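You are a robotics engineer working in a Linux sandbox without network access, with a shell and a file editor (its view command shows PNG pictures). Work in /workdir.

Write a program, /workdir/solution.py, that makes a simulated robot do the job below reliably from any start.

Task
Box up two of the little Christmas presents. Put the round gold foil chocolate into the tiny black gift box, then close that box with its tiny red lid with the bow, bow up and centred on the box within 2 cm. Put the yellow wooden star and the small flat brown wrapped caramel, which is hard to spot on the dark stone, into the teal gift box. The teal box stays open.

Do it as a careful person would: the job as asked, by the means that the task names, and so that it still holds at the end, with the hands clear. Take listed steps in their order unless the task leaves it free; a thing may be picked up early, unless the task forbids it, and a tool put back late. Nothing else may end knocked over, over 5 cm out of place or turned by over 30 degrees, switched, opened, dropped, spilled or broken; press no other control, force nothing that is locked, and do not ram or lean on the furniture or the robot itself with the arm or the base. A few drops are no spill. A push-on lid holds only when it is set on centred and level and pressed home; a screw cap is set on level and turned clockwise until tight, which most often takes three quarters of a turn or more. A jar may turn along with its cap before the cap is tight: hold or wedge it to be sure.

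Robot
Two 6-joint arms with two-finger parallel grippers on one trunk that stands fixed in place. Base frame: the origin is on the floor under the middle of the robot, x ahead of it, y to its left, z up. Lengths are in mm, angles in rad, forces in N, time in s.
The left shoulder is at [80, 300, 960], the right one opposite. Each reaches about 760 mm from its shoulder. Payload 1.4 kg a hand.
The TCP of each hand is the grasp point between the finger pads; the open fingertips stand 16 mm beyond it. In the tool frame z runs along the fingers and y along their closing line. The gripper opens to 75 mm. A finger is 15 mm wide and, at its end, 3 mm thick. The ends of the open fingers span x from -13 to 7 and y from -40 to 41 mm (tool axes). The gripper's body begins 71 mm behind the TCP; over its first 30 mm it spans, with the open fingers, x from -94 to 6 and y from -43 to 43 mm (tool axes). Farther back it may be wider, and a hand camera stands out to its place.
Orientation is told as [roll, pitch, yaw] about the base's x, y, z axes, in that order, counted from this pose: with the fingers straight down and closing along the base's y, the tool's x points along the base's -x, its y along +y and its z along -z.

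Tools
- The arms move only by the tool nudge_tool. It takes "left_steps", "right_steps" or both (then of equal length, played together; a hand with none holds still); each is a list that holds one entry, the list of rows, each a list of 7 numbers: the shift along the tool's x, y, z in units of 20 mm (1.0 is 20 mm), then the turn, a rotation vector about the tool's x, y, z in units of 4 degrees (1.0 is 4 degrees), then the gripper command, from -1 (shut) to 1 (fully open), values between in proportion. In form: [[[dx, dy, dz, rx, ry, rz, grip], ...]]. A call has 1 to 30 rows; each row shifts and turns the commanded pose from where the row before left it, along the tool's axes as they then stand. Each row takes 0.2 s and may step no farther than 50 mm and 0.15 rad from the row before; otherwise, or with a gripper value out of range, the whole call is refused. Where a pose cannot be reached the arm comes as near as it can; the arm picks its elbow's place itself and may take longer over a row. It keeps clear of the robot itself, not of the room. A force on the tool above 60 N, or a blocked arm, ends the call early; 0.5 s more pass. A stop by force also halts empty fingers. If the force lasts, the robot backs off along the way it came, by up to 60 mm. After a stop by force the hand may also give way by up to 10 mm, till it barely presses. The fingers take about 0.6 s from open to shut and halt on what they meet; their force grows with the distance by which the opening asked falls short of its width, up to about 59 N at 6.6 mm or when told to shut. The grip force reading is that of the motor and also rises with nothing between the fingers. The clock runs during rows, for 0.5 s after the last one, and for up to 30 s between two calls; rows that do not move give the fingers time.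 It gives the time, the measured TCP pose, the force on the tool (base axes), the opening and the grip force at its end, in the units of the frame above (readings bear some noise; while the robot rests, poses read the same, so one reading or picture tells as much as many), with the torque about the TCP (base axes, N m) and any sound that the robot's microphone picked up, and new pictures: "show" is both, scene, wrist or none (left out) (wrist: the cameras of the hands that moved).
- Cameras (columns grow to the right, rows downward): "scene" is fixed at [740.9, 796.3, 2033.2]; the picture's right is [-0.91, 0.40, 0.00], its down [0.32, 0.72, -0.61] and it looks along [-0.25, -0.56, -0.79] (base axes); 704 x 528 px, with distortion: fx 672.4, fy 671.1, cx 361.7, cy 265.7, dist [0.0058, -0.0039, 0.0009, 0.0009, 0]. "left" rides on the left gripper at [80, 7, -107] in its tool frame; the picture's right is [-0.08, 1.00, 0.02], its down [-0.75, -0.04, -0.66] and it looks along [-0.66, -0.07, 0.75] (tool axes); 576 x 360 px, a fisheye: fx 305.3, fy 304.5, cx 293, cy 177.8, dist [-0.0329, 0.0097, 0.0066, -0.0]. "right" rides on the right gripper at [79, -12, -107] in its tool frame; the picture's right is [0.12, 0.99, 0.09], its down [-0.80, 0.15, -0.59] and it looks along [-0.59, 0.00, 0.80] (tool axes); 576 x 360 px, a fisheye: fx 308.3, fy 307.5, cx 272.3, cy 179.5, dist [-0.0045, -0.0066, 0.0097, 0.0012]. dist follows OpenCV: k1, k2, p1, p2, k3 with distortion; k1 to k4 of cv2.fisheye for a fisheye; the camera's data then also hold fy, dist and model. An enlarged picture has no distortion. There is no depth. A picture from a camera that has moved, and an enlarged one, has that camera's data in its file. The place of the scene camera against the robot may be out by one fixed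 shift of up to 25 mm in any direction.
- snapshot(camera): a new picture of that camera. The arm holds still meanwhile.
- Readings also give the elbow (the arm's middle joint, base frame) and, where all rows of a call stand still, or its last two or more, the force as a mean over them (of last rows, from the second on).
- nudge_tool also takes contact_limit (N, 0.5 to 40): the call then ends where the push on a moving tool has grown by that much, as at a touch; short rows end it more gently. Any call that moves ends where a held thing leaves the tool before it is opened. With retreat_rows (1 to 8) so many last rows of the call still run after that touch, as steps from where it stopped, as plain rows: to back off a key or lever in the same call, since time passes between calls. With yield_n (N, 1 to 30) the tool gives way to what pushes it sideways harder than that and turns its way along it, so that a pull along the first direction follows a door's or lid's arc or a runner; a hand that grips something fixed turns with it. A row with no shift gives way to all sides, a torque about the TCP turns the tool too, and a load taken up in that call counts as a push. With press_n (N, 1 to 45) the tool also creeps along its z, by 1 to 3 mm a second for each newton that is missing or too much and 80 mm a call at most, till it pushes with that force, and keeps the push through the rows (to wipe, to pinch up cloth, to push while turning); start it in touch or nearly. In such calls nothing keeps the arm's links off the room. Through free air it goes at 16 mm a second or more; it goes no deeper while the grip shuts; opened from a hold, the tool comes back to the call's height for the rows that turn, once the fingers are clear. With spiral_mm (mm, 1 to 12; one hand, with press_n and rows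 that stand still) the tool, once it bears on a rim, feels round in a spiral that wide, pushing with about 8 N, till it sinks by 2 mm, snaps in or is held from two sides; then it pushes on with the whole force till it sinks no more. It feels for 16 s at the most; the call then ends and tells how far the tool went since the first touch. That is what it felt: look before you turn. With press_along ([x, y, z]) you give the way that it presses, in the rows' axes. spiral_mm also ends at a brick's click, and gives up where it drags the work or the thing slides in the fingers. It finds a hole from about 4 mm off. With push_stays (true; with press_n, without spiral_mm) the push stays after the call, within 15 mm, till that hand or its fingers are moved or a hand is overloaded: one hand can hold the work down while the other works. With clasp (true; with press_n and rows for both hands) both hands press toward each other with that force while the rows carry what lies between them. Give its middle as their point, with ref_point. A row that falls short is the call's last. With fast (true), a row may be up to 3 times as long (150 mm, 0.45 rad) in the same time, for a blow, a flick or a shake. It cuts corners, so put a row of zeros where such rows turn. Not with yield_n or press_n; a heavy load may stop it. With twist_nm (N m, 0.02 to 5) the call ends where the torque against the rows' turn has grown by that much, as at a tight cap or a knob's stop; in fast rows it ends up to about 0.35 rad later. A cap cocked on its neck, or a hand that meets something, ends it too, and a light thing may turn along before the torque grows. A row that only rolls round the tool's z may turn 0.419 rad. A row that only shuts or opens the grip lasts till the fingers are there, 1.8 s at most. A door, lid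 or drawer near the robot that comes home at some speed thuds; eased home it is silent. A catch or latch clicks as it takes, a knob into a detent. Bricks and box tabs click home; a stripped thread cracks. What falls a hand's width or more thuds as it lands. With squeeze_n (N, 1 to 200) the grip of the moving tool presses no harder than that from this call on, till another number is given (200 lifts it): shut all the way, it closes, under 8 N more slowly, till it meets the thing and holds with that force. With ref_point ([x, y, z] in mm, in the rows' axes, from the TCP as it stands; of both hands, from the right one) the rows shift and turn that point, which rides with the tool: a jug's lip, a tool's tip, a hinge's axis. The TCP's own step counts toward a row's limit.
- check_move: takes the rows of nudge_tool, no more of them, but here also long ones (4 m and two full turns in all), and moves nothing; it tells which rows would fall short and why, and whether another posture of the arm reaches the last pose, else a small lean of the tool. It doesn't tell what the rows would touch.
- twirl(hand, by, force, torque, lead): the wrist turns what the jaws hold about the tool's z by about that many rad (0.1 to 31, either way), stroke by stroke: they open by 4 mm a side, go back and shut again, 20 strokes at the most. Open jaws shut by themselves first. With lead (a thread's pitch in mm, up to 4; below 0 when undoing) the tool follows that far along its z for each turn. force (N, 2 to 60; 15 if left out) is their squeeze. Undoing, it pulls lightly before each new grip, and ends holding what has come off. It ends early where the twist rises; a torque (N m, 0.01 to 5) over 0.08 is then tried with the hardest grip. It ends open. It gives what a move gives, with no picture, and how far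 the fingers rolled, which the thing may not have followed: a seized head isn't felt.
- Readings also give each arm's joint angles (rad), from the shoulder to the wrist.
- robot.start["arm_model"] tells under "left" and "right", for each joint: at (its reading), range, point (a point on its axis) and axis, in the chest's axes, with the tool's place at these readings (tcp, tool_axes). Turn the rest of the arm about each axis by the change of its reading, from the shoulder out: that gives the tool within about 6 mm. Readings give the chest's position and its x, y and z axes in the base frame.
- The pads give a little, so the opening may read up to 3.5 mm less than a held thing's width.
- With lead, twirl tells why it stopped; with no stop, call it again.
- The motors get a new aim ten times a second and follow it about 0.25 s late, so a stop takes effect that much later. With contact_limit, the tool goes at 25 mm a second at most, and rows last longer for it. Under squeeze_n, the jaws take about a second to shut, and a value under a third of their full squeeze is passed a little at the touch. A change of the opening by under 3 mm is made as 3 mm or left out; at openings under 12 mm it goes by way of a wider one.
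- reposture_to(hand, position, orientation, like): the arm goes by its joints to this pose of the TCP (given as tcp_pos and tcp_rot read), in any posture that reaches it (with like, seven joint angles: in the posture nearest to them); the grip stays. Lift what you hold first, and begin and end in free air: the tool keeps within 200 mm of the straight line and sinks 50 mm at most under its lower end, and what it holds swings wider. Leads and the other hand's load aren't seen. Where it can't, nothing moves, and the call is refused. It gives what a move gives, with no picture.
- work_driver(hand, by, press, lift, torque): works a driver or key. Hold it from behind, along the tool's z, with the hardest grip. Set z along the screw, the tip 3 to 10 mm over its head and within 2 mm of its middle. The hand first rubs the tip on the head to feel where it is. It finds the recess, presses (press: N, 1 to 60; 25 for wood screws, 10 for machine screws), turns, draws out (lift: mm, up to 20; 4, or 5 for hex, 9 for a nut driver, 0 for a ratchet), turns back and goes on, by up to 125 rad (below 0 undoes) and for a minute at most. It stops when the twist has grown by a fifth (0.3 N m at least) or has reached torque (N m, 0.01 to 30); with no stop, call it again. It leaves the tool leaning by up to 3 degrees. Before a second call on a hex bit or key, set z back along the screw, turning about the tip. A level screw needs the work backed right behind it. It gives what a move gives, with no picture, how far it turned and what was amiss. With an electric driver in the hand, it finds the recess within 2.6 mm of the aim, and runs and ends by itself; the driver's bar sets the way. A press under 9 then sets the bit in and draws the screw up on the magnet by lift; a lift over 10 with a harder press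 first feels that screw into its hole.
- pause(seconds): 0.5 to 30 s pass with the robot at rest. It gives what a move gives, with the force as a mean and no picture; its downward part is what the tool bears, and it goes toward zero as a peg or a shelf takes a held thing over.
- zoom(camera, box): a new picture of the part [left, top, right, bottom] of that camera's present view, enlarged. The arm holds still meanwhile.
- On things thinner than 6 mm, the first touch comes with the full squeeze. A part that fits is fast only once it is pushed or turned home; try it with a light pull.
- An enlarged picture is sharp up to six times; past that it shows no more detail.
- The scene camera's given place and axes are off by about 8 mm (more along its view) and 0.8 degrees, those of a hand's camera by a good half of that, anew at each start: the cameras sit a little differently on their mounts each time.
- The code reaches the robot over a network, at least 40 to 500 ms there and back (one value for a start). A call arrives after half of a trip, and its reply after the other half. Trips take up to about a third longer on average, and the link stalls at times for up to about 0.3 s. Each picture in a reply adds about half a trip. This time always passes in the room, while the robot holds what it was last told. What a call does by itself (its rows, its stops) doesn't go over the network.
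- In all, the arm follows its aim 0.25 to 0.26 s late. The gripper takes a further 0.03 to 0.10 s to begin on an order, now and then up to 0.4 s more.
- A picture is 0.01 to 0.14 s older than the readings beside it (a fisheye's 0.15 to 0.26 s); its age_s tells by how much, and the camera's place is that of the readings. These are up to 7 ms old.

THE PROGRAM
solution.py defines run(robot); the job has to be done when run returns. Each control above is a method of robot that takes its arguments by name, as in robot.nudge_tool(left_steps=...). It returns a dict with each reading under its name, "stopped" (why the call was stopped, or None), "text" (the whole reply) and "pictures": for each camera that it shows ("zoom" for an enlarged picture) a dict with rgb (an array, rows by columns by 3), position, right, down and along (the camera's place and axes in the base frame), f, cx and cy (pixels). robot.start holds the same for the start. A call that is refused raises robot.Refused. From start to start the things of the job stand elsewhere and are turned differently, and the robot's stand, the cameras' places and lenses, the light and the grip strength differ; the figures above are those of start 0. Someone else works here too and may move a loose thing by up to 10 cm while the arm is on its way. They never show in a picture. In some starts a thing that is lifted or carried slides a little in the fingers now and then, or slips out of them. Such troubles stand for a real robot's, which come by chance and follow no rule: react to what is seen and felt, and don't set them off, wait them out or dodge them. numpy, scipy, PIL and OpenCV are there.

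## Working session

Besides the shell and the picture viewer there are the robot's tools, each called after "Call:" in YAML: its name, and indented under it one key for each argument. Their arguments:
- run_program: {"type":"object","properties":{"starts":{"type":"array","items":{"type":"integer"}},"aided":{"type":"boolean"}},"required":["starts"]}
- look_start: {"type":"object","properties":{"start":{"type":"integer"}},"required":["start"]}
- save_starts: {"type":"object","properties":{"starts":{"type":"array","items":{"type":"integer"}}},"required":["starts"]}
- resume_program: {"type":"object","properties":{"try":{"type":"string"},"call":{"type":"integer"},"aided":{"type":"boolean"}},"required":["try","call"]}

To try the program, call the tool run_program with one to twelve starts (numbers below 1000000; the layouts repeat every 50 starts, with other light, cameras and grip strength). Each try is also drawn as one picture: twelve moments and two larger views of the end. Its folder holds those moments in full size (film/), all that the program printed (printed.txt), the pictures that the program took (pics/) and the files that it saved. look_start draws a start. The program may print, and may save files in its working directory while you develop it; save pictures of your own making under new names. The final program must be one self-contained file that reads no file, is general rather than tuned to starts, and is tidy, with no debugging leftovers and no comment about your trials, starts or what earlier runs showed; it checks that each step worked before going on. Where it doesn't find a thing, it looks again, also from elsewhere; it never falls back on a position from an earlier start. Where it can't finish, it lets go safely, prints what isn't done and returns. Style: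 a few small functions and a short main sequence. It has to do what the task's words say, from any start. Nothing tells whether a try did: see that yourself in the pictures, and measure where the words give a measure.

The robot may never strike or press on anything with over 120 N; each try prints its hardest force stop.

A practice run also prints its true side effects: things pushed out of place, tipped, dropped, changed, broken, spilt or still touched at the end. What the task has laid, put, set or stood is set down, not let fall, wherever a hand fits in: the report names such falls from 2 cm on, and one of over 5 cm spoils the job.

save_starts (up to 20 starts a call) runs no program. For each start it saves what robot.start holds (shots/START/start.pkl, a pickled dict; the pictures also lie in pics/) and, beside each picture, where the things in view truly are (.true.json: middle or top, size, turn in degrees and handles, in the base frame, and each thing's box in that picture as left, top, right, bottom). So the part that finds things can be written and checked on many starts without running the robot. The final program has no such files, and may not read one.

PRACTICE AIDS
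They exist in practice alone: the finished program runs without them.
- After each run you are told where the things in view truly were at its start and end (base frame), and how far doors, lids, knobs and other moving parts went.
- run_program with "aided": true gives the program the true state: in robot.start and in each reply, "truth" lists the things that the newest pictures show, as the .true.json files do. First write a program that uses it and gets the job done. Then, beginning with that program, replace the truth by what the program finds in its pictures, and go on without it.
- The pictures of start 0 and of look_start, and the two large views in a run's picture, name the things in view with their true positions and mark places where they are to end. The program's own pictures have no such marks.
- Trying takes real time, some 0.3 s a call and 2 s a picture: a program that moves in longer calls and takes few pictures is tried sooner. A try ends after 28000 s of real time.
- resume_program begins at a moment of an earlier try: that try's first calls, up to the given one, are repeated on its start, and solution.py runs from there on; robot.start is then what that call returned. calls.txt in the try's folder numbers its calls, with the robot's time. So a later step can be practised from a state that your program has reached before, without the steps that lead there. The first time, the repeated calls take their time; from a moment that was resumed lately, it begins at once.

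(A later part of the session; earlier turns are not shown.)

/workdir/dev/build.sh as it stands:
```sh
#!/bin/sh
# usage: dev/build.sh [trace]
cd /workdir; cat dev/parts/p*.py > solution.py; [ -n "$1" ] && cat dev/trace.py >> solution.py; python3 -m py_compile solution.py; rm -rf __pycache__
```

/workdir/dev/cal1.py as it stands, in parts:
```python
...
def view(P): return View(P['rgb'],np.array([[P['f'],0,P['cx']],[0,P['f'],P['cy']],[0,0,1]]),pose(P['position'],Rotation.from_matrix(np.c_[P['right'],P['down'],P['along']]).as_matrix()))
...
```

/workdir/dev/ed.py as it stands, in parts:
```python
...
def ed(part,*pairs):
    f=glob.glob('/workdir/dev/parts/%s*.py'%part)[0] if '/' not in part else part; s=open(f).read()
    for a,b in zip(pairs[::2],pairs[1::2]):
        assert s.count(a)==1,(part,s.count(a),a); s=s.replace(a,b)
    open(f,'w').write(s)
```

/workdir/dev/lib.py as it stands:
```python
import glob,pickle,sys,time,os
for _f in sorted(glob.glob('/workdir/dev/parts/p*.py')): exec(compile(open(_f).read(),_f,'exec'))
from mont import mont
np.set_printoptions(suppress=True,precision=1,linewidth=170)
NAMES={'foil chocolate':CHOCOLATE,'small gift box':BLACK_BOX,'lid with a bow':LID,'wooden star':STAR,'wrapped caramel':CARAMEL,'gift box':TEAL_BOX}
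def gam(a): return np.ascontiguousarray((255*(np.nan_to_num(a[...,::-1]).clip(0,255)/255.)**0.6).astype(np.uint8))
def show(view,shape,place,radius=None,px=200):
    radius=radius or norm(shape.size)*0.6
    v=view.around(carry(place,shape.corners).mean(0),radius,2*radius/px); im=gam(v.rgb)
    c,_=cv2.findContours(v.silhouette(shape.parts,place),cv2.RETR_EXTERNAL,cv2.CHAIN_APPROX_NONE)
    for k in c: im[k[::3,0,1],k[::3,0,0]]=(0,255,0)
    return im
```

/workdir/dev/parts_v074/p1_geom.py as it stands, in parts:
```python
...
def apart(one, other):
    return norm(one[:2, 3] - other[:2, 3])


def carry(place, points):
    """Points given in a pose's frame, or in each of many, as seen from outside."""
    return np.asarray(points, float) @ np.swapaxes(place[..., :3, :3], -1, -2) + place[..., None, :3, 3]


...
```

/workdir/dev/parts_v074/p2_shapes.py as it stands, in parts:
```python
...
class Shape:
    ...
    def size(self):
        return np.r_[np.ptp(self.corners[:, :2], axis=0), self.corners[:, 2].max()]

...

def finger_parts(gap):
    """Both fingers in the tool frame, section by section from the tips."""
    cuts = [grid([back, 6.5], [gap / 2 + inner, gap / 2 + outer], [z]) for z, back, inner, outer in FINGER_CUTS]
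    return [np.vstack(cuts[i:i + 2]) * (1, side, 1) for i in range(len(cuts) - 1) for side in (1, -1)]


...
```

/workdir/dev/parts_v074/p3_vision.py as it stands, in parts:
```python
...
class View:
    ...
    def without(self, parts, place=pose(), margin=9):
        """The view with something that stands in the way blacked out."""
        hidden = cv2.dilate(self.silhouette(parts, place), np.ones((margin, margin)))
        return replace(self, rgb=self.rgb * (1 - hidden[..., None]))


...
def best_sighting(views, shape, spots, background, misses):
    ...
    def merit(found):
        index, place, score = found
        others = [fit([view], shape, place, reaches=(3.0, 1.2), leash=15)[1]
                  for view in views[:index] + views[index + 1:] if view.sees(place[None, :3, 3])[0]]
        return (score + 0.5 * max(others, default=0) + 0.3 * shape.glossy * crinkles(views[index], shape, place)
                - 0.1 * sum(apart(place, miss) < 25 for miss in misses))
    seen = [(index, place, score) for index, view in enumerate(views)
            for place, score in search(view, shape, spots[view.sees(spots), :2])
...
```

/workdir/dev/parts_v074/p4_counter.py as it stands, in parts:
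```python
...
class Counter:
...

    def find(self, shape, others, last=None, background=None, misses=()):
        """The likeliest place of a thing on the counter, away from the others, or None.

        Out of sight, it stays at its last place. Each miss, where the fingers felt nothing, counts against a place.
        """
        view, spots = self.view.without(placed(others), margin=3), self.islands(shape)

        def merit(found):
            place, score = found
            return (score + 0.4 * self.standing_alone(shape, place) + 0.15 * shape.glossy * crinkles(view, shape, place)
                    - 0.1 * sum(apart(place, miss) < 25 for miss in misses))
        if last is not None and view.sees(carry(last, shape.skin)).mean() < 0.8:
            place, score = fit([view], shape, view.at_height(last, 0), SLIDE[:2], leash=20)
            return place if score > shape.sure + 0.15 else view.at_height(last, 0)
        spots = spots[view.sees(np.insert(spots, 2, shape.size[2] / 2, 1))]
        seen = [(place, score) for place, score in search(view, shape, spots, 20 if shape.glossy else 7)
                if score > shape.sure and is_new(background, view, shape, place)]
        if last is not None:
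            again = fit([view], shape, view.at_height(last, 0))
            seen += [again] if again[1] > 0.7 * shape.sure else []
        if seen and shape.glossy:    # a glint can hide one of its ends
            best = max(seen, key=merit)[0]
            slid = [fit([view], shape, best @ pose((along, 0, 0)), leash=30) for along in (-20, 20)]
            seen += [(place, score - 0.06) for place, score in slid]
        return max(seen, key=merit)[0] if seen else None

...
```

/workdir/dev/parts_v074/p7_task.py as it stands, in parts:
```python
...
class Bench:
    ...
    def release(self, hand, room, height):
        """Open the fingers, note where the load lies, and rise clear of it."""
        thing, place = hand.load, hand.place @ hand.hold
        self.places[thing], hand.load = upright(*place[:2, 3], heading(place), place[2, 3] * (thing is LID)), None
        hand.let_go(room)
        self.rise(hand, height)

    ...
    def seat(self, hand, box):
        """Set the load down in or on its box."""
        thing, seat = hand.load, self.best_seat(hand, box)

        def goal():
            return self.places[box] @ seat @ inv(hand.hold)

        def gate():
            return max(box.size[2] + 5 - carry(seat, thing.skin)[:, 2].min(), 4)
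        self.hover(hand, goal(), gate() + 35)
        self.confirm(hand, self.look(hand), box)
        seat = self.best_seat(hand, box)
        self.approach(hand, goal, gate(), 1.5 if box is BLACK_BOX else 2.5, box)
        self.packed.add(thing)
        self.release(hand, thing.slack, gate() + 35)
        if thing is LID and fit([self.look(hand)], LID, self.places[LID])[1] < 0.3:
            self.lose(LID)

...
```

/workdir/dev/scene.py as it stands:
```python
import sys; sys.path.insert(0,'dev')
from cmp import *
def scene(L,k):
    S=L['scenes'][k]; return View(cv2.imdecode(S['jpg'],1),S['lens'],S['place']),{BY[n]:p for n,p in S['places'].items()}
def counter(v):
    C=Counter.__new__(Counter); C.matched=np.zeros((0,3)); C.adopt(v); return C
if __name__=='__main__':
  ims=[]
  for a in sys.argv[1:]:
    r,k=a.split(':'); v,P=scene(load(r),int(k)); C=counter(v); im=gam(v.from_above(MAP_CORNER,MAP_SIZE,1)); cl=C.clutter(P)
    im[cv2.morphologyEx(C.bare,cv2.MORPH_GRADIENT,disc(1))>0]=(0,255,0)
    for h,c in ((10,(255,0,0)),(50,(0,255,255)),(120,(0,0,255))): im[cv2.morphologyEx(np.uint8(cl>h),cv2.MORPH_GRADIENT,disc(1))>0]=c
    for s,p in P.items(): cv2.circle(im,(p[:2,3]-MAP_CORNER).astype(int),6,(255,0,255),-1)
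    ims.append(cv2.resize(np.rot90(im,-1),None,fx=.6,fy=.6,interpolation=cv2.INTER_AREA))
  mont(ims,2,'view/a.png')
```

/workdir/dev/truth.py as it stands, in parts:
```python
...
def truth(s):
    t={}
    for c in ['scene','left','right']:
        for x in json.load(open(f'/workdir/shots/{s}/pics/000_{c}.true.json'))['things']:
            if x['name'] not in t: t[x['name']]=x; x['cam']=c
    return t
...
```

View /workdir/view/a.png

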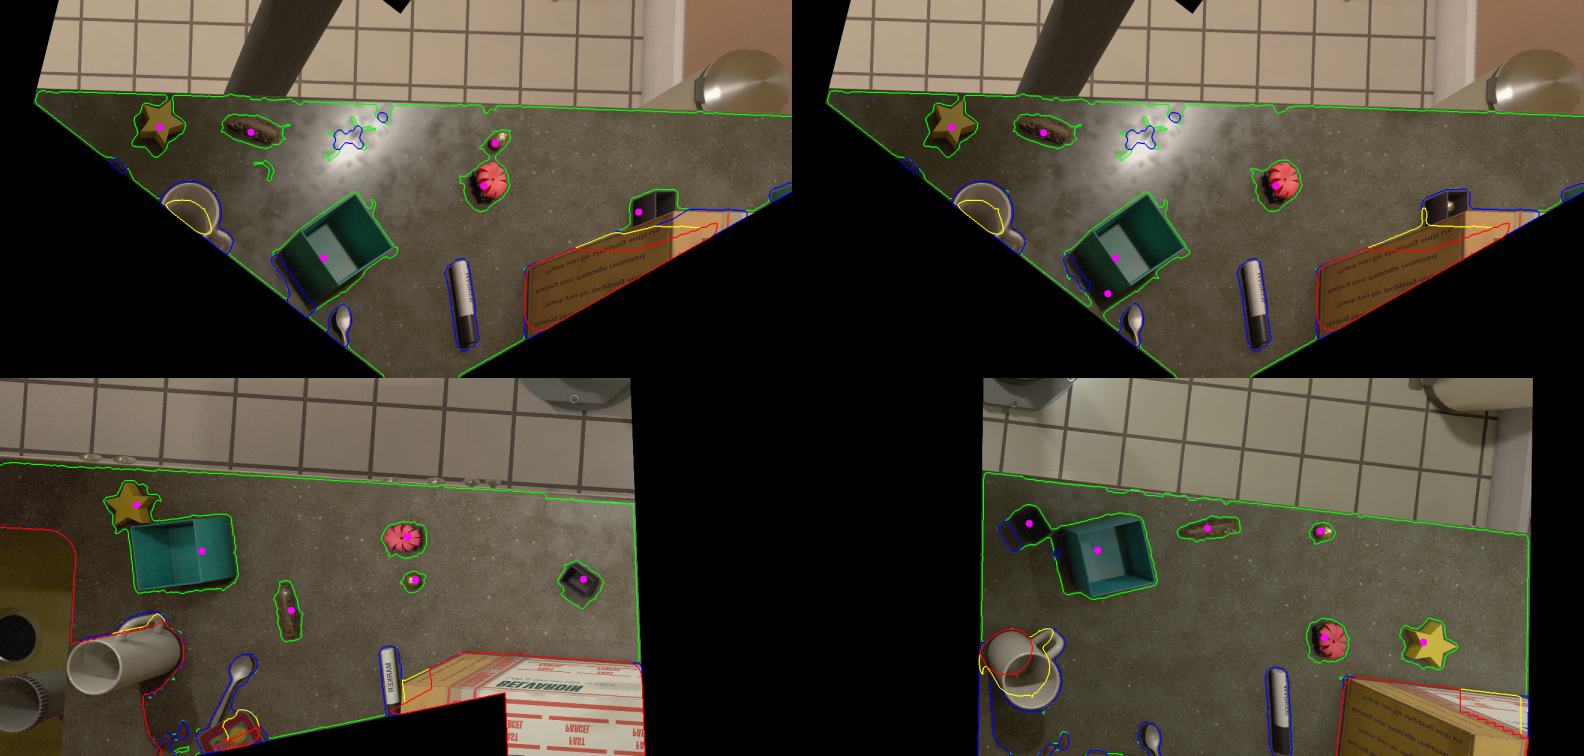

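```bash
cd /workdir && grep "search black" runs/077_start45/printed.txt | head -4;  grep "search black" runs/077_start40/printed.txt | head -8; cat dev/mkset.py dev/truth.py dev/cmp.py dev/find4.py; ls dev/set | tr '\n' ' '; ls shots | tr '\n' ' '; ls -la runs/*/log.pkl | wc -l
```

```text
    search black box (([767.9 143.4 0.0 y145 t0] 0.592) ([633.3 -404.2 0.0 y76 t0] 0.537))
    search black box (([769.3 134.0 0.0 y57 t0] 0.599) ([633.6 -404.0 0.0 y77 t0] 0.54))
    search black box (([522.6 264.6 0.0 y147 t0] 0.628) ([522.8 264.5 0.0 y147 t0] 0.627))
    search black box (([523.0 264.8 0.0 y-32 t0] 0.629) ([522.9 264.7 0.0 y148 t0] 0.62))
    search black box (([522.6 264.7 0.0 y145 t0] 0.619) ([527.6 269.4 0.0 y61 t0] 0.41))
    search black box (([522.8 264.6 0.0 y148 t0] 0.618) ([527.5 268.8 0.0 y64 t0] 0.396))
import sys; sys.path.insert(0,'dev')
from scene import *
from truth import truth
os.makedirs('dev/set',exist_ok=True)
for r in sorted(glob.glob('runs/0[2-9][0-9]_*/log.pkl')):
    n=r.split('/')[1]; s=int(n.split('start')[1]); f='dev/set/%d.pkl'%s
    if os.path.exists(f) or int(n[:3])<23: continue
    L=load(n); v,P=scene(L,0); T=truth(s%50)
    names=[k for k in ('gift box','small gift box','foil chocolate','lid with a bow','wooden star') if NAMES[k] in P]
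    M,inl=cv2.estimateAffinePartial2D(np.float32([T[k]['centre'][:2] for k in names]),np.float32([P[NAMES[k]][:2,3] for k in names]),ransacReprojThreshold=6)
    a=np.arctan2(M[1,0],M[0,0]); true={sh.name:upright(*(M@np.r_[T[k]['centre'][:2],1]),a+np.radians(T[k]['yaw']+(75 if sh is CARAMEL else 90 if sh is STAR else 0))) for k,sh in NAMES.items()}
    pickle.dump(dict(L['scenes'][0],true=true),open(f,'wb'))
    if inl.sum()<5: print(s,inl.ravel())
import json,pickle,numpy as np,sys,glob
def truth(s):
    t={}
    for c in ['scene','left','right']:
        for x in json.load(open(f'/workdir/shots/{s}/pics/000_{c}.true.json'))['things']:
            if x['name'] not in t: t[x['name']]=x; x['cam']=c
    return t
if __name__=='__main__':
  for s in range(40):
    t=truth(s)
    o=[]
    for n in ['foil chocolate','small gift box','lid with a bow','wooden star','wrapped caramel','gift box']:
        if n not in t: o.append('none'); continue
        c=t[n]['centre']
        o.append('%3d/%3d'%(np.hypot(c[0]-60,c[1]-300),np.hypot(c[0]-60,c[1]+300))+('' if t[n]['tilt']==0 else 'T')+('' if t[n]['cam']=='scene' else 'W'))
    print(s,' '.join(o),[(n[:7],[int(v) for v in t[n]['centre']]) for n in ['front packing tape','mug'] if n in t])
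  print({n:{tuple(truth(s)[n]['size']) for s in range(40) if n in truth(s)} for n in ['foil chocolate','small gift box','lid with a bow','wooden star','wrapped caramel','gift box','mug','plastic cup','marker pen','teaspoon']})
import sys; sys.path.insert(0,'dev')
from looks import *
# per look with a load: believed load place vs truth (map frame from a fit of the first survey to the truth)
INV={s.name:n for n,s in NAMES.items()}
def frame(L):
    P=L['scenes'][0]['places']; A=[];B=[]
    for n in ('teal box','black box','chocolate','lid'):
        t=next((l['truth'][INV[n]] for l in L['looks'] if INV[n] in l['truth']),None)
        if t and n in P: A.append(P[n][:2,3]); B.append(t['centre'][:2])
    z=next(l['truth']['small gift box']['centre'][2] for l in L['looks'] if 'small gift box' in l['truth'])-13.5
    M,_=cv2.estimateAffinePartial2D(np.float32(B),np.float32(A),ransacReprojThreshold=5)
    return lambda c:np.r_[M@np.r_[c[:2],1],c[2]-z]
if __name__=='__main__':
  L=load(sys.argv[1]); F=frame(L); n=sys.argv[2]
  for i,l in enumerate(L['looks']):
    if (l['load']==n or any(k['load']==n for k in L['looks'][max(i-2,0):i+2])) and INV[n] in l['truth']:
        t=l['truth'][INV[n]]; p=l['place']@l['hold'] if l['load'] else l['places'][n]; c=carry(p,[[0,0,BY[n].size[2]/2]])[0]
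        b=l['truth'].get('small gift box')
        print(i,l['tag'][:5],'gap %.0f'%l['gap'],c,'err',F(t['centre'])-c,'yaw %.0f %.0f tilt %d'%(np.degrees(heading(p)),t['yaw'],t['tilt']),*(['box',F(b['centre'])[:2]-l['places']['black box'][:2,3],b['yaw']] if b and n in('lid','chocolate') else []))
import sys,glob,builtins; sys.path.insert(0,'dev')
from scene import *
from multiprocessing import Pool
G=Counter.find.__globals__
rec={}
def mx(*a,**k):
    if 'key' in k: rec['l']=sorted([(k['key'](f),f) for f in a[0]],key=lambda x:-x[0])
    return builtins.max(*a,**k)
G['max']=mx
def one(r):
    L=load(r); v,P=scene(L,0); C=counter(v)
    for k in range(len(L['scenes'])):
        for s,p in L['scenes'][k]['places'].items(): P.setdefault(BY[s],p)
    C.matched=grid(range(int(C.front())+40,560,15),range(100,300,15),[0]) if r[9:] in ('121','124') else C.matched; C.adopt(v)
    others={}; o=r
    for shape in (TEAL_BOX, STAR, LID, BLACK_BOX, CHOCOLATE, CARAMEL):
        t=P[shape]; rec['l']=[]; p=C.find(shape,others)
        good=[m for m,f in rec['l'] if apart(f[0],t)<12]; bad=[m for m,f in rec['l'] if apart(f[0],t)>=25]
        m=builtins.max(good,default=0)-builtins.max(bad,default=0)
        if m<0.25 or apart(p,t)>5: o+=' | %s d%.0f margin %.2f'%(shape.name,-1 if p is None else apart(p,t),m)
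        others[shape]=P[shape]
    return o
if __name__=='__main__':
    for s in Pool(2).imap(one,[p[5:] for a in sys.argv[1:] for p in sorted(glob.glob(f'runs/{a}_*'))]):
        if '|' in s: print(s)
0.pkl 1.pkl 10.pkl 12.pkl 13.pkl 14.pkl 15.pkl 16.pkl 17.pkl 18.pkl 19.pkl 20.pkl 21.pkl 22.pkl 23.pkl 24.pkl 25.pkl 26.pkl 27.pkl 28.pkl 29.pkl 30.pkl 31.pkl 32.pkl 33.pkl 34.pkl 35.pkl 36.pkl 37.pkl 38.pkl 39.pkl 4.pkl 5.pkl 51.pkl 55.pkl 6.pkl 64.pkl 69.pkl 7.pkl 72.pkl 76.pkl 8.pkl 80.pkl 81.pkl 9.pkl 0 1 10 1060 11 11161 12 13 131363 14 15 151 16 17 18 19 2 20 21 21262 22 23 24 25 252 26 27 28 29 3 30 31 32 33 34 35 353 36 37 38 39 4 454 5 50 541464 555 6 656 7 757 8 858 9 959 991565 100
```

```bash
cd /workdir && cat dev/ed.py dev/looks.py dev/plan4.py | head -80; ls runs/*/log.pkl | cut -d/ -f2 | tr '\n' ' '
```

```text
import glob
def ed(part,*pairs):
    f=glob.glob('/workdir/dev/parts/%s*.py'%part)[0] if '/' not in part else part; s=open(f).read()
    for a,b in zip(pairs[::2],pairs[1::2]):
        assert s.count(a)==1,(part,s.count(a),a); s=s.replace(a,b)
    open(f,'w').write(s)
import sys; sys.path.insert(0,'dev')
from lib import *
# usage: looks.py run half px idx...   (crop of +-half px about the fingertips, upright)
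BY={s.name:s for s in NAMES.values()}
def view_of(l,world=True):
    v=View(cv2.imdecode(l['jpg'],1),l['lens'],l['eye']); return v.seen_from(l['place']) if world else v
def draw(im,v,parts,place,col):
    c,_=cv2.findContours(v.silhouette(parts,place),cv2.RETR_EXTERNAL,cv2.CHAIN_APPROX_NONE)
    for k in c: im[k[::3,0,1],k[::3,0,0]]=col
def load(d): return pickle.load(open(glob.glob('runs/%s*'%d if '_' not in d else 'runs/'+d)[0]+'/log.pkl','rb'))
if __name__=='__main__':
    L=load(sys.argv[1]); r=float(sys.argv[2]); px=int(sys.argv[3]); ims=[]
    for i in map(int,sys.argv[4:]):
        l=L['looks'][i]; v=view_of(l).around(carry(l['place'],[[0,0,14]])[0],r,2*r/px); im=gam(v.rgb)
        draw(im,v,finger_parts(l['gap'],2),l['place'],(255,255,0))
        for n,p in l.get('places',{}).items():
            if n!=l['load'] and norm(p[:3,3]-l['place'][:3,3])<170: draw(im,v,BY[n].parts,p,(0,255,0))
        if l['load']: draw(im,v,BY[l['load']].parts,l['place']@l['hold'],(255,0,255))
        im=im[::-1,::-1].copy(); cv2.putText(im,'%d %s'%(i,l['tag']),(2,14),0,.5,(255,255,255)); ims.append(im)
    mont(ims,min(len(ims),1600//px),'view/a.png')
import sys,glob; sys.path.insert(0,'dev')
from scene import *
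from multiprocessing import Pool
def hands_of(L):
    H=[]
    for name in ('left','right'):
        h=Hand.__new__(Hand); h.name=name; h.side=1 if name=='left' else -1; h.base=pose((60,300*h.side,50)); h.errors=np.zeros(9); h.fixes=[]
        for l in [l for l in L['looks'][16:] if l['hand']==name][::3]: h.learn(l['joints'],l['place'])
        H.append(h)
    return H
def one(r):
    L=load(r); v,P=scene(L,0); C=counter(v); H=hands_of(L)
    for k in range(len(L['scenes'])):
        P=scene(L,k)[1]
        if LID in P and P[LID][2,3]>10: break
    v,P=scene(L,k); C=counter(v); cl=C.clutter(P); s=r
    for slant,back in ((0.07,32),(0.015,31)):
        STAR.slant=slant; STAR.grips=[(-b*np.cos(y),-b*np.sin(y),y+f,44) for y in np.arange(5)*.4*np.pi for f,b in ((0,28),(np.pi,back))]
        Q=dict(P); T=lambda thing=None,box=None: Terrain(cl,{a:p for a,p in Q.items() if a is not thing},box); s+=' ||'
        try:
          for i in range(5):
            d=plan_drag(H,C,T(STAR),STAR,Q[STAR])
            if d: Q[STAR]=d[2]@inv(d[1])@Q[STAR]; s+=' drag'; continue
            h,g,w,st=plan_move(H,C,T,STAR,TEAL_BOX,Q)
            s+=' %s%d/%.3f'%(h.name[0],np.degrees(np.arccos(-g[2,2]))+.5,abs(g[2,1]))
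            if st is None:
                t=T(STAR,TEAL_BOX); c,tools=seat_costs(h,t,STAR,seats_for(h,t,STAR,TEAL_BOX,Q[TEAL_BOX]),g[None],np.array([w]))
                s+=' cost %.0f fall %.0f'%(c.min(),carry(tools[c.argmin(),0]@inv(g),[[0,0,8]])[0,2]-12); break
            Q[STAR]=st
        except (Setback,KeyError) as e: s+=' NONE'+type(e).__name__
    return s.replace('/0.000','')
if __name__=='__main__':
    for s in Pool(2).imap(one,[p[5:] for a in sys.argv[1:] for p in sorted(glob.glob(f'runs/{a}_*'))]): print(s[9:])
005_start3 007_start0 007_start1 007_start10 007_start11 007_start12 007_start2 007_start4 007_start5 007_start6 007_start7 007_start8 007_start9 009_start10 009_start9 010_start9 011_start9 012_start3 013_start3 016_start3 017_start3 018_start3 021_start2 022_start2 023_start37 023_start4 023_start7 023_start9 027_start12 027_start24 029_start24 029_start29 029_start35 029_start38 035_start103 035_start104 035_start107 036_start115 051_start129 051_start137 054_start151 054_start162 063_start177 065_start204 065_start212 066_start208 068_start208 069_start238 070_start118 070_start136 070_start150 070_start152 070_start167 070_start187 070_start202 070_start237 070_start239 070_start272 070_start280 070_start281 071_start118 071_start264 071_start268 071_start269 071_start276 071_start322 072_start118 073_start268 073_start301 073_start303 073_start305 073_start307 073_start310 073_start311 073_start313 073_start316 073_start320 073_start323 073_start328 074_start118 074_start273 074_start280 074_start310 074_start323 074_start330 075_start352 075_start354 075_start356 075_start359 075_start362 075_start365 075_start367 075_start369 075_start371 075_start374 075_start377 075_start379 077_start40 077_start45 077_start46 
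```

Call:
save_starts:
  starts: [40,41,42,43,44,45,46,47,48,49]

```text
start 40: the simulator could not run this start; take another
start 41: the simulator could not run this start; take another
start 42: the simulator could not run this start; take another
start 43: the simulator could not run this start; take another
start 44: the simulator could not run this start; take another
start 45: the simulator could not run this start; take another
start 46: the simulator could not run this start; take another
start 47: the simulator could not run this start; take another
start 48: the simulator could not run this start; take another
start 49: the simulator could not run this start; take another
```

Call:
save_starts:
  starts: [90,91,92,93,94,95,96,97,98,99]

```text
shots/90: start.pkl, pics/000_scene.true.json, pics/000_right.true.json, pics/000_left.true.json
shots/91: start.pkl, pics/000_scene.true.json, pics/000_right.true.json, pics/000_left.true.json
shots/92: start.pkl, pics/000_scene.true.json, pics/000_right.true.json, pics/000_left.true.json
shots/93: start.pkl, pics/000_scene.true.json, pics/000_right.true.json, pics/000_left.true.json
shots/94: start.pkl, pics/000_scene.true.json, pics/000_right.true.json, pics/000_left.true.json
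shots/95: start.pkl, pics/000_scene.true.json, pics/000_right.true.json, pics/000_left.true.json
shots/96: start.pkl, pics/000_scene.true.json, pics/000_right.true.json, pics/000_left.true.json
shots/97: start.pkl, pics/000_scene.true.json, pics/000_right.true.json, pics/000_left.true.json
shots/98: start.pkl, pics/000_scene.true.json, pics/000_right.true.json, pics/000_left.true.json
shots/99: start.pkl, pics/000_scene.true.json, pics/000_right.true.json, pics/000_left.true.json
```

```bash
cd /workdir; free -m | head -2; df -h /workdir | tail -1; ls shots | tr '\n' ' '
```

```text
               total        used        free      shared  buff/cache   available
Mem:            3984         395        3549          13         291        3589
/dev/vda        252G   11G   71G  14% /
0 1 10 1060 11 11161 12 13 131363 14 15 151 16 17 18 19 2 20 21 21262 22 23 24 25 252 26 27 28 29 3 30 31 32 33 34 35 353 36 37 38 39 4 454 5 50 541464 555 6 656 7 757 8 858 9 90 91 92 93 94 95 959 96 97 98 99 991565 
```

```bash
cd /workdir && python3 - <<'E'
import sys; sys.path.insert(0,'dev')
from ed import ed
ed('dev/truth.py',"    t={}\n","    t={}; s=s+50 if 40<=s<50 else s\n")
ed('p4','''    def find(self, shape, others, last=None''','''    def find(self, shape, others, last=None''')
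ed('p4','''                    - 0.1 * sum(apart(place, miss) < 25 for miss in misses))
        if last is not None and''','''                    - overlap(shape, place, others) - 0.1 * sum(apart(place, miss) < 25 for miss in misses))
        if last is not None and''')
ed('p2','''def finger_parts(gap):''','''def overlap(shape, place, others):
    """What share of a shape would stand where the boxes among the others do."""
    return sum(np.all(abs(carry(inv(others[box]) @ place, shape.skin)[:, :2]) < box.size[:2] / 2, 1).mean()
               for box in others if box.walls)


def finger_parts(gap):''')
ed('p7','''        self.packed.add(thing)
        self.release(hand, thing.slack''','''        self.packed.add(thing)
        self.backgrounds[box] = self.counter.view.without(box.parts, self.places[box])
        self.release(hand, thing.slack''')
E
dev/build.sh t
```

```text
(no output)
```

Call:
run_program:
  starts: [90,91,92,93,94,95,96,97,98,99]

```text
start 90: the program ran to its end; ended at 631 s after 394 calls; force stops 0; side effects: none; picture: runs/080_start90/film.png
truly, at the start (base frame, mm): foil chocolate middle [534.0, -227.0, 920.0], turned 39.0 degrees; small gift box middle [524.0, 259.0, 924.0], turned 147.0 degrees; lid with a bow middle [711.0, -235.0, 921.0], turned -9.0 degrees; wooden star middle [720.0, -397.0, 919.0], turned -35.0 degrees; gift box middle [569.0, 145.0, 942.0], turned 167.0 degrees; wrapped caramel middle [527.0, -39.0, 920.0], turned 8.0 degrees; front packing tape middle [786.0, -358.0, 996.0], turned -84.0 degrees; mug middle [729.0, 275.0, 960.0], turned -132.0 degrees; marker pen middle [823.0, -155.0, 920.0], turned -94.0 degrees
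truly, at the end (base frame, mm): foil chocolate middle [522.0, 259.0, 924.0], turned 89.0 degrees; small gift box middle [524.0, 259.0, 924.0], turned 147.0 degrees; lid with a bow middle [524.0, 259.0, 945.0], turned -33.0 degrees; wooden star middle [648.0, 111.0, 923.0], turned -15.0 degrees; gift box middle [649.0, 106.0, 942.0], turned 164.0 degrees; wrapped caramel middle [646.0, 102.0, 940.0], turned -89.0 degrees
truly, parts that move: top kitchen chest drawer slides from 0 (shut) to 585 (open) mm: 0 at the start, 0 to 0 on the way, 0 at the end; second kitchen chest drawer slides from 0 (shut) to 585 (open) mm: 0 at the start, 0 to 0 on the way, 0 at the end
                                                                                                                                                                                                                                                                                                                                                                                                                                                                                                                                                                                                                                                                                                                                                                                                                                                                                                                                                                                                                                                                                                                                                                                                                                                                                                                                                                                                                                                                                                                                                                                                                                                                                                                                                                                        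                                                                                                                                                                                                                                                                                                                                                                                                                                                                                                                                                                                                                                                                                                                                                                                  real 876 s cpu 133 mb 346

start 91: the program ran to its end; ended at 289 s after 222 calls; force stops 0; side effects: none; picture: runs/080_start91/film.png
truly, at the start (base frame, mm): foil chocolate middle [502.0, -157.0, 912.0], turned 146.0 degrees; small gift box middle [494.0, -309.0, 917.0], turned 14.0 degrees; lid with a bow middle [449.0, -217.0, 913.0], turned -115.0 degrees; wooden star middle [493.0, 273.0, 912.0], turned -93.0 degrees; gift box middle [616.0, 55.0, 935.0], turned 113.0 degrees; wrapped caramel middle [519.0, 135.0, 913.0], turned -148.0 degrees; front packing tape middle [651.0, -377.0, 989.0], turned -92.0 degrees; box lid middle [484.0, -675.0, 925.0], turned -56.0 degrees; marker pen middle [716.0, -181.0, 912.0], turned -102.0 degrees; mug middle [727.0, 286.0, 953.0], turned -54.0 degrees; top kitchen chest drawer middle [672.0, -80.0, 771.0], slid to 0.0 (shut 0.0, open 585.0)
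truly, at the end (base frame, mm): foil chocolate middle [494.0, -310.0, 916.0], turned 66.0 degrees; small gift box middle [494.0, -309.0, 917.0], turned 14.0 degrees; lid with a bow middle [494.0, -310.0, 940.0], turned -167.0 degrees; wooden star middle [621.0, 53.0, 916.0], turned -82.0 degrees; gift box middle [616.0, 54.0, 935.0], turned 113.0 degrees; wrapped caramel middle [618.0, 54.0, 933.0], turned -95.0 degrees; box lid middle [484.0, -675.0, 925.0], turned -56.0 degrees
truly, parts that move: top kitchen chest drawer slides from 0 (shut) to 585 (open) mm: 0 at the start, 0 to 0 on the way, 0 at the end; second kitchen chest drawer slides from 0 (shut) to 585 (open) mm: 0 at the start, 0 to 0 on the way, 0 at the end
                                                                                                                                                                                                                                                                                                                                                                                                                                                                                                                                                                                                                                                                                                                                                                                                                                                                                                                                                                                                                                                                                                                                                                                                                                                                                                                                                                                                                                                                                                                                                                                                                                                                                                                           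                                                                                                                                                                                                                                                                                                                                                                                                                                                                                                                                                                                                                                                                                                                                                                                                                                                real 465 s cpu 62 mb 322

start 92: the program ran to its end; ended at 317 s after 246 calls; force stops 0; side effects: none; picture: runs/080_start92/film.png
truly, at the start (base frame, mm): foil chocolate middle [478.0, -175.0, 920.0], turned 99.0 degrees; small gift box middle [557.0, -111.0, 925.0], turned -59.0 degrees; lid with a bow middle [570.0, -421.0, 921.0], turned 69.0 degrees; wooden star middle [571.0, 343.0, 919.0], turned 150.0 degrees; gift box middle [656.0, 142.0, 942.0], turned -143.0 degrees; wrapped caramel middle [495.0, -8.0, 921.0], turned -77.0 degrees; front packing tape middle [657.0, -320.0, 996.0], turned -90.0 degrees; box lid middle [486.0, -681.0, 932.0], turned -128.0 degrees; marker pen middle [716.0, -123.0, 920.0], turned -100.0 degrees
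truly, at the end (base frame, mm): foil chocolate middle [557.0, -110.0, 924.0], turned 107.0 degrees; small gift box middle [557.0, -111.0, 925.0], turned -59.0 degrees; lid with a bow middle [557.0, -111.0, 946.0], turned 120.0 degrees; wooden star middle [648.0, 139.0, 923.0], turned 148.0 degrees; gift box middle [656.0, 142.0, 942.0], turned -143.0 degrees; wrapped caramel middle [654.0, 144.0, 941.0], turned -82.0 degrees; box lid middle [486.0, -681.0, 932.0], turned -128.0 degrees
truly, parts that move: top kitchen chest drawer slides from 0 (shut) to 585 (open) mm: 0 at the start, 0 to 0 on the way, 0 at the end; second kitchen chest drawer slides from 0 (shut) to 585 (open) mm: 0 at the start, 0 to 0 on the way, 0 at the end
                                                                                                                                                                                                                                                                                                                                                                                                                                                                                                                                                                                                                                                                                                                                                                                                                                                                                                                                                                                                                                                                                                                                                                                                                                                                                                                                                                                                                                                                                                                                                                                                                                                                                                                     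                                                                                                                                                                                                                                                                                                                                                                                                                                                                                                                                                                                                                                                                                                                                                                                                              #61 the chocolate is not where it was;  real 526 s cpu 69 mb 318

start 93: the program ran to its end; ended at 484 s after 235 calls; force stops 0; side effects: none; picture: runs/080_start93/film.png
truly, at the start (base frame, mm): foil chocolate middle [559.0, -90.0, 917.0], turned 128.0 degrees; small gift box middle [692.0, -118.0, 922.0], turned 63.0 degrees; lid with a bow middle [526.0, -292.0, 918.0], turned 134.0 degrees; wooden star middle [477.0, 392.0, 916.0], turned 79.0 degrees; gift box middle [525.0, 237.0, 939.0], turned 108.0 degrees; wrapped caramel middle [588.0, -32.0, 918.0], turned -122.0 degrees; front packing tape middle [759.0, -301.0, 993.0], turned -86.0 degrees; mug middle [711.0, 308.0, 957.0], turned -86.0 degrees; marker pen middle [803.0, -99.0, 917.0], turned -96.0 degrees
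truly, at the end (base frame, mm): foil chocolate middle [693.0, -119.0, 921.0], turned 142.0 degrees; small gift box middle [693.0, -119.0, 922.0], turned 64.0 degrees; lid with a bow middle [693.0, -119.0, 943.0], turned 64.0 degrees; gift box middle [525.0, 237.0, 939.0], turned 108.0 degrees; wrapped caramel middle [525.0, 239.0, 938.0], turned -102.0 degrees
truly, parts that move: top kitchen chest drawer slides from 0 (shut) to 585 (open) mm: 0 at the start, 0 to 0 on the way, 0 at the end; second kitchen chest drawer slides from 0 (shut) to 585 (open) mm: 0 at the start, 0 to 0 on the way, 0 at the end
                                                                                                                                                                                                                                                                                                                                                                                                                                                                                                                                                                                                                                                                                                                                                                                                                                                                                                                                                                                                                                                                                                                                                                                                                                                                                                                                                                                                                                                                                                                                                                                                                                                                                                                                                                                                                                                     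                                                                                                                                                                                                                                                                                                                                                                                                                                                                                                                                                                                                                                                                                                                      real 622 s cpu 65 mb 312

start 94: the program ran to its end; ended at 395 s after 264 calls; force stops 0; side effects: none; picture: runs/080_start94/film.png
truly, at the start (base frame, mm): foil chocolate middle [585.0, -104.0, 923.0], turned -83.0 degrees; small gift box middle [653.0, -341.0, 927.0], turned 80.0 degrees; lid with a bow middle [512.0, 277.0, 924.0], turned -88.0 degrees; wooden star middle [590.0, -271.0, 922.0], turned -90.0 degrees; gift box middle [545.0, 42.0, 945.0], turned -147.0 degrees; wrapped caramel middle [497.0, -85.0, 923.0], turned 101.0 degrees; top kitchen chest drawer middle [741.0, -121.0, 782.0], slid to 0.0 (shut 0.0, open 585.0); marker pen middle [799.0, -214.0, 923.0], turned -93.0 degrees; front packing tape middle [764.0, -418.0, 999.0], turned -83.0 degrees; mug middle [730.0, 180.0, 963.0], turned -121.0 degrees
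truly, at the end (base frame, mm): foil chocolate middle [653.0, -342.0, 927.0], turned -109.0 degrees; small gift box middle [652.0, -341.0, 927.0], turned 80.0 degrees; lid with a bow middle [653.0, -341.0, 949.0], turned -100.0 degrees; wooden star middle [549.0, 41.0, 926.0], turned -86.0 degrees; gift box middle [545.0, 42.0, 945.0], turned -147.0 degrees; wrapped caramel middle [543.0, 41.0, 943.0], turned 104.0 degrees
truly, parts that move: top kitchen chest drawer slides from 0 (shut) to 585 (open) mm: 0 at the start, 0 to 0 on the way, 0 at the end; second kitchen chest drawer slides from 0 (shut) to 585 (open) mm: 0 at the start, 0 to 0 on the way, 0 at the end
                                                                                                                                                                                                                                                                                                                                                                                                                                                                                                                                                                                                                                                                                                                                                                                                                                                                                                                                                                                                                                                                                                                                                                                                                                                                                                                                                                                                                                                                                                                                                                                                                                                                                                                                                                                     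                                                                                                                                                                                                                                                                                                                                                                                                                                                                                                                                                                                                                                                                                                                                                                                     real 697 s cpu 142 mb 327

start 95: the program ran to its end; ended at 315 s after 250 calls; force stops 0; side effects: none; picture: runs/080_start95/film.png
truly, at the start (base frame, mm): foil chocolate middle [543.0, -170.0, 914.0], turned -172.0 degrees; small gift box middle [661.0, -415.0, 919.0], turned 1.0 degrees; lid with a bow middle [613.0, -151.0, 915.0], turned 163.0 degrees; wooden star middle [519.0, 382.0, 913.0], turned -173.0 degrees; gift box middle [733.0, 114.0, 936.0], turned 145.0 degrees; wrapped caramel middle [522.0, 230.0, 915.0], turned 35.0 degrees; mug middle [721.0, 344.0, 954.0], turned -64.0 degrees; front packing tape middle [751.0, -310.0, 990.0], turned -88.0 degrees; marker pen middle [803.0, -111.0, 914.0], turned -98.0 degrees
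truly, at the end (base frame, mm): small gift box middle [662.0, -415.0, 919.0], turned 4.0 degrees; lid with a bow middle [657.0, -407.0, 942.0], turned 71.0 degrees; wooden star middle [732.0, 110.0, 917.0], turned 151.0 degrees; gift box middle [733.0, 114.0, 936.0], turned 145.0 degrees; wrapped caramel middle [737.0, 118.0, 935.0], turned 92.0 degrees
truly, parts that move: top kitchen chest drawer slides from 0 (shut) to 585 (open) mm: 0 at the start, 0 to 0 on the way, 0 at the end; second kitchen chest drawer slides from 0 (shut) to 585 (open) mm: 0 at the start, 0 to 0 on the way, 0 at the end
                                                                                                                                                                                                                                                                                                                                                                                                                                                                                                                                                                                                                                                                                                                                                                                                                                                                                                                                                                                                                                                                                                                                                                                                                                                                                                                                                                                                                                                                                                                                                                                                                                                                                                                                                                                                                                                            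                                                                                                                                                                                                                                                                                                                                                                                                                                                                                                                                                                                                                                                                        #196 the caramel is not where it was;  real 552 s cpu 62 mb 322

start 96: the program ran to its end; ended at 437 s after 279 calls; force stops 0; side effects: none; picture: runs/080_start96/film.png
truly, at the start (base frame, mm): foil chocolate middle [622.0, -39.0, 915.0], turned 137.0 degrees; small gift box middle [618.0, -317.0, 920.0], turned 124.0 degrees; lid with a bow middle [551.0, -26.0, 916.0], turned -91.0 degrees; wooden star middle [502.0, 422.0, 915.0], turned 157.0 degrees; gift box middle [577.0, 315.0, 938.0], turned -98.0 degrees; wrapped caramel middle [675.0, 166.0, 916.0], turned 97.0 degrees; box lid middle [632.0, -518.0, 928.0], turned -49.0 degrees; front packing tape middle [748.0, -208.0, 992.0], turned -87.0 degrees; mug middle [728.0, 378.0, 956.0], turned -153.0 degrees
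truly, at the end (base frame, mm): foil chocolate middle [618.0, -317.0, 919.0], turned 143.0 degrees; small gift box middle [620.0, -318.0, 920.0], turned 121.0 degrees; lid with a bow middle [620.0, -318.0, 943.0], turned -63.0 degrees; wooden star middle [576.0, 311.0, 919.0], turned 165.0 degrees; gift box middle [577.0, 315.0, 938.0], turned -98.0 degrees; wrapped caramel middle [579.0, 308.0, 936.0], turned 139.0 degrees
truly, parts that move: top kitchen chest drawer slides from 0 (shut) to 585 (open) mm: 0 at the start, 0 to 0 on the way, 0 at the end; second kitchen chest drawer slides from 0 (shut) to 585 (open) mm: 0 at the start, 0 to 0 on the way, 0 at the end
                                                                                                                                                                                                                                                                                                                                                                                                                                                                                                                                                                                                                                                                                                                                                                                                                                                                                                                                                                                                                                                                                                                                                                                                                                                                                                                                                                                                                                                                                                                                                                                                                                                                                                                                                                                    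                                                                                                                                                                                                                                                                                                                                                                                                                                                                                                                                                                                                                                                                                                                                       #154 the star is creeping out of the fingers;  real 706 s cpu 108 mb 325

start 97: the program ran to its end; ended at 427 s after 294 calls; force stops 0; side effects: none; picture: runs/080_start97/film.png
truly, at the start (base frame, mm): foil chocolate middle [526.0, -141.0, 920.0], turned 168.0 degrees; small gift box middle [480.0, -84.0, 925.0], turned 115.0 degrees; lid with a bow middle [524.0, 420.0, 921.0], turned -134.0 degrees; wooden star middle [423.0, -367.0, 920.0], turned -143.0 degrees; gift box middle [428.0, 272.0, 943.0], turned 137.0 degrees; wrapped caramel middle [533.0, 140.0, 921.0], turned -152.0 degrees; front packing tape middle [633.0, -254.0, 997.0], turned -88.0 degrees; box lid middle [516.0, -651.0, 933.0], turned -45.0 degrees; marker pen middle [682.0, -54.0, 920.0], turned -98.0 degrees
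truly, at the end (base frame, mm): foil chocolate middle [480.0, -82.0, 924.0], turned -149.0 degrees; small gift box middle [480.0, -83.0, 925.0], turned 115.0 degrees; lid with a bow middle [480.0, -84.0, 948.0], turned 113.0 degrees; gift box middle [426.0, 274.0, 943.0], turned 137.0 degrees; wrapped caramel middle [426.0, 275.0, 941.0], turned -72.0 degrees
truly, parts that move: top kitchen chest drawer slides from 0 (shut) to 585 (open) mm: 0 at the start, 0 to 0 on the way, 0 at the end; second kitchen chest drawer slides from 0 (shut) to 585 (open) mm: 0 at the start, 0 to 0 on the way, 0 at the end
                                                                                                                                                                                                                                                                                                                                                                                                                                                                                                                                                                                                                                                                                                                                                                                                                                                                                                                                                                                                                                                                                                                                                                                                                                                                                                                                                                                                                                                                                                                                                                                                                                                                                                                                                                                                                                                      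                                                                                                                                                                                                                                                                                                                                                                                                                                                                                                                                                                                                                                                                                                                    real 659 s cpu 100 mb 331

start 98: the program ran to its end; ended at 480 s after 290 calls; force stops 0; side effects: none; picture: runs/080_start98/film.png
truly, at the start (base frame, mm): foil chocolate middle [425.0, -107.0, 915.0], turned -166.0 degrees; small gift box middle [441.0, 319.0, 919.0], turned -78.0 degrees; lid with a bow middle [455.0, -304.0, 916.0], turned -171.0 degrees; wooden star middle [602.0, -298.0, 914.0], turned -68.0 degrees; gift box middle [474.0, 149.0, 937.0], turned 107.0 degrees; wrapped caramel middle [427.0, 2.0, 915.0], turned 25.0 degrees; front packing tape middle [657.0, -375.0, 991.0], turned -91.0 degrees; marker pen middle [720.0, -178.0, 915.0], turned -101.0 degrees; top kitchen chest drawer middle [676.0, -78.0, 774.0], slid to 0.0 (shut 0.0, open 585.0)
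truly, at the end (base frame, mm): foil chocolate middle [444.0, 318.0, 919.0], turned -86.0 degrees; small gift box middle [442.0, 318.0, 919.0], turned -78.0 degrees; lid with a bow middle [442.0, 320.0, 943.0], turned -82.0 degrees; wooden star middle [467.0, 148.0, 918.0], turned 1.0 degrees; gift box middle [474.0, 149.0, 937.0], turned 107.0 degrees; wrapped caramel middle [473.0, 150.0, 935.0], turned 83.0 degrees
truly, parts that move: top kitchen chest drawer slides from 0 (shut) to 585 (open) mm: 0 at the start, 0 to 0 on the way, 0 at the end; second kitchen chest drawer slides from 0 (shut) to 585 (open) mm: 0 at the start, 0 to 0 on the way, 0 at the end
                                                                                                                                                                                                                                                                                                                                                                                                                                                                                                                                                                                                                                                                                                                                                                                                                                                                                                                                                                                                                                                                                                                                                                                                                                                                                                                                                                                                                                                                                                                                                                                                                                                                                                                                                                                          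                                                                                                                                                                                                                                                                                                                                                                                                                                                                                                                                                                                                                                                                                                                                                                                 real 695 s cpu 99 mb 331

start 99: the program ran to its end; ended at 508 s after 295 calls; force stops 0; side effects: none; picture: runs/080_start99/film.png
truly, at the start (base frame, mm): foil chocolate middle [414.0, -108.0, 923.0], turned 157.0 degrees; small gift box middle [511.0, -62.0, 928.0], turned 73.0 degrees; lid with a bow middle [435.0, 163.0, 924.0], turned 107.0 degrees; wooden star middle [471.0, -385.0, 922.0], turned 97.0 degrees; gift box middle [610.0, 85.0, 945.0], turned -167.0 degrees; wrapped caramel middle [474.0, 51.0, 924.0], turned 94.0 degrees; front packing tape middle [654.0, -353.0, 999.0], turned -85.0 degrees; marker pen middle [697.0, -151.0, 923.0], turned -95.0 degrees; mug middle [605.0, 264.0, 963.0], turned -89.0 degrees; top kitchen chest drawer middle [642.0, -56.0, 782.0], slid to 0.0 (shut 0.0, open 585.0)
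truly, at the end (base frame, mm): foil chocolate middle [511.0, -62.0, 927.0], turned 133.0 degrees; small gift box middle [511.0, -62.0, 928.0], turned 73.0 degrees; lid with a bow middle [511.0, -62.0, 951.0], turned 74.0 degrees; wooden star middle [598.0, 90.0, 926.0], turned 66.0 degrees; gift box middle [610.0, 85.0, 945.0], turned -167.0 degrees; wrapped caramel middle [606.0, 85.0, 944.0], turned 76.0 degrees
truly, parts that move: top kitchen chest drawer slides from 0 (shut) to 585 (open) mm: 0 at the start, 0 to 0 on the way, 0 at the end; second kitchen chest drawer slides from 0 (shut) to 585 (open) mm: 0 at the start, 0 to 0 on the way, 0 at the end
                                                                                                                                                                                                                                                                                                                                                                                                                                                                                                                                                                                                                                                                                                                                                                                                                                                                                                                                                                                                                                                                                                                                                                                                                                                                                                                                                                                                                                                                                                                                                                                                                                                                                                                                                                                             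                                                                                                                                                                                                                                                                                                                                                                                                                                                                                                                                                                                                                                                                                                                                          #114 the lid has left the fingers;  real 722 s cpu 96 mb 333
```

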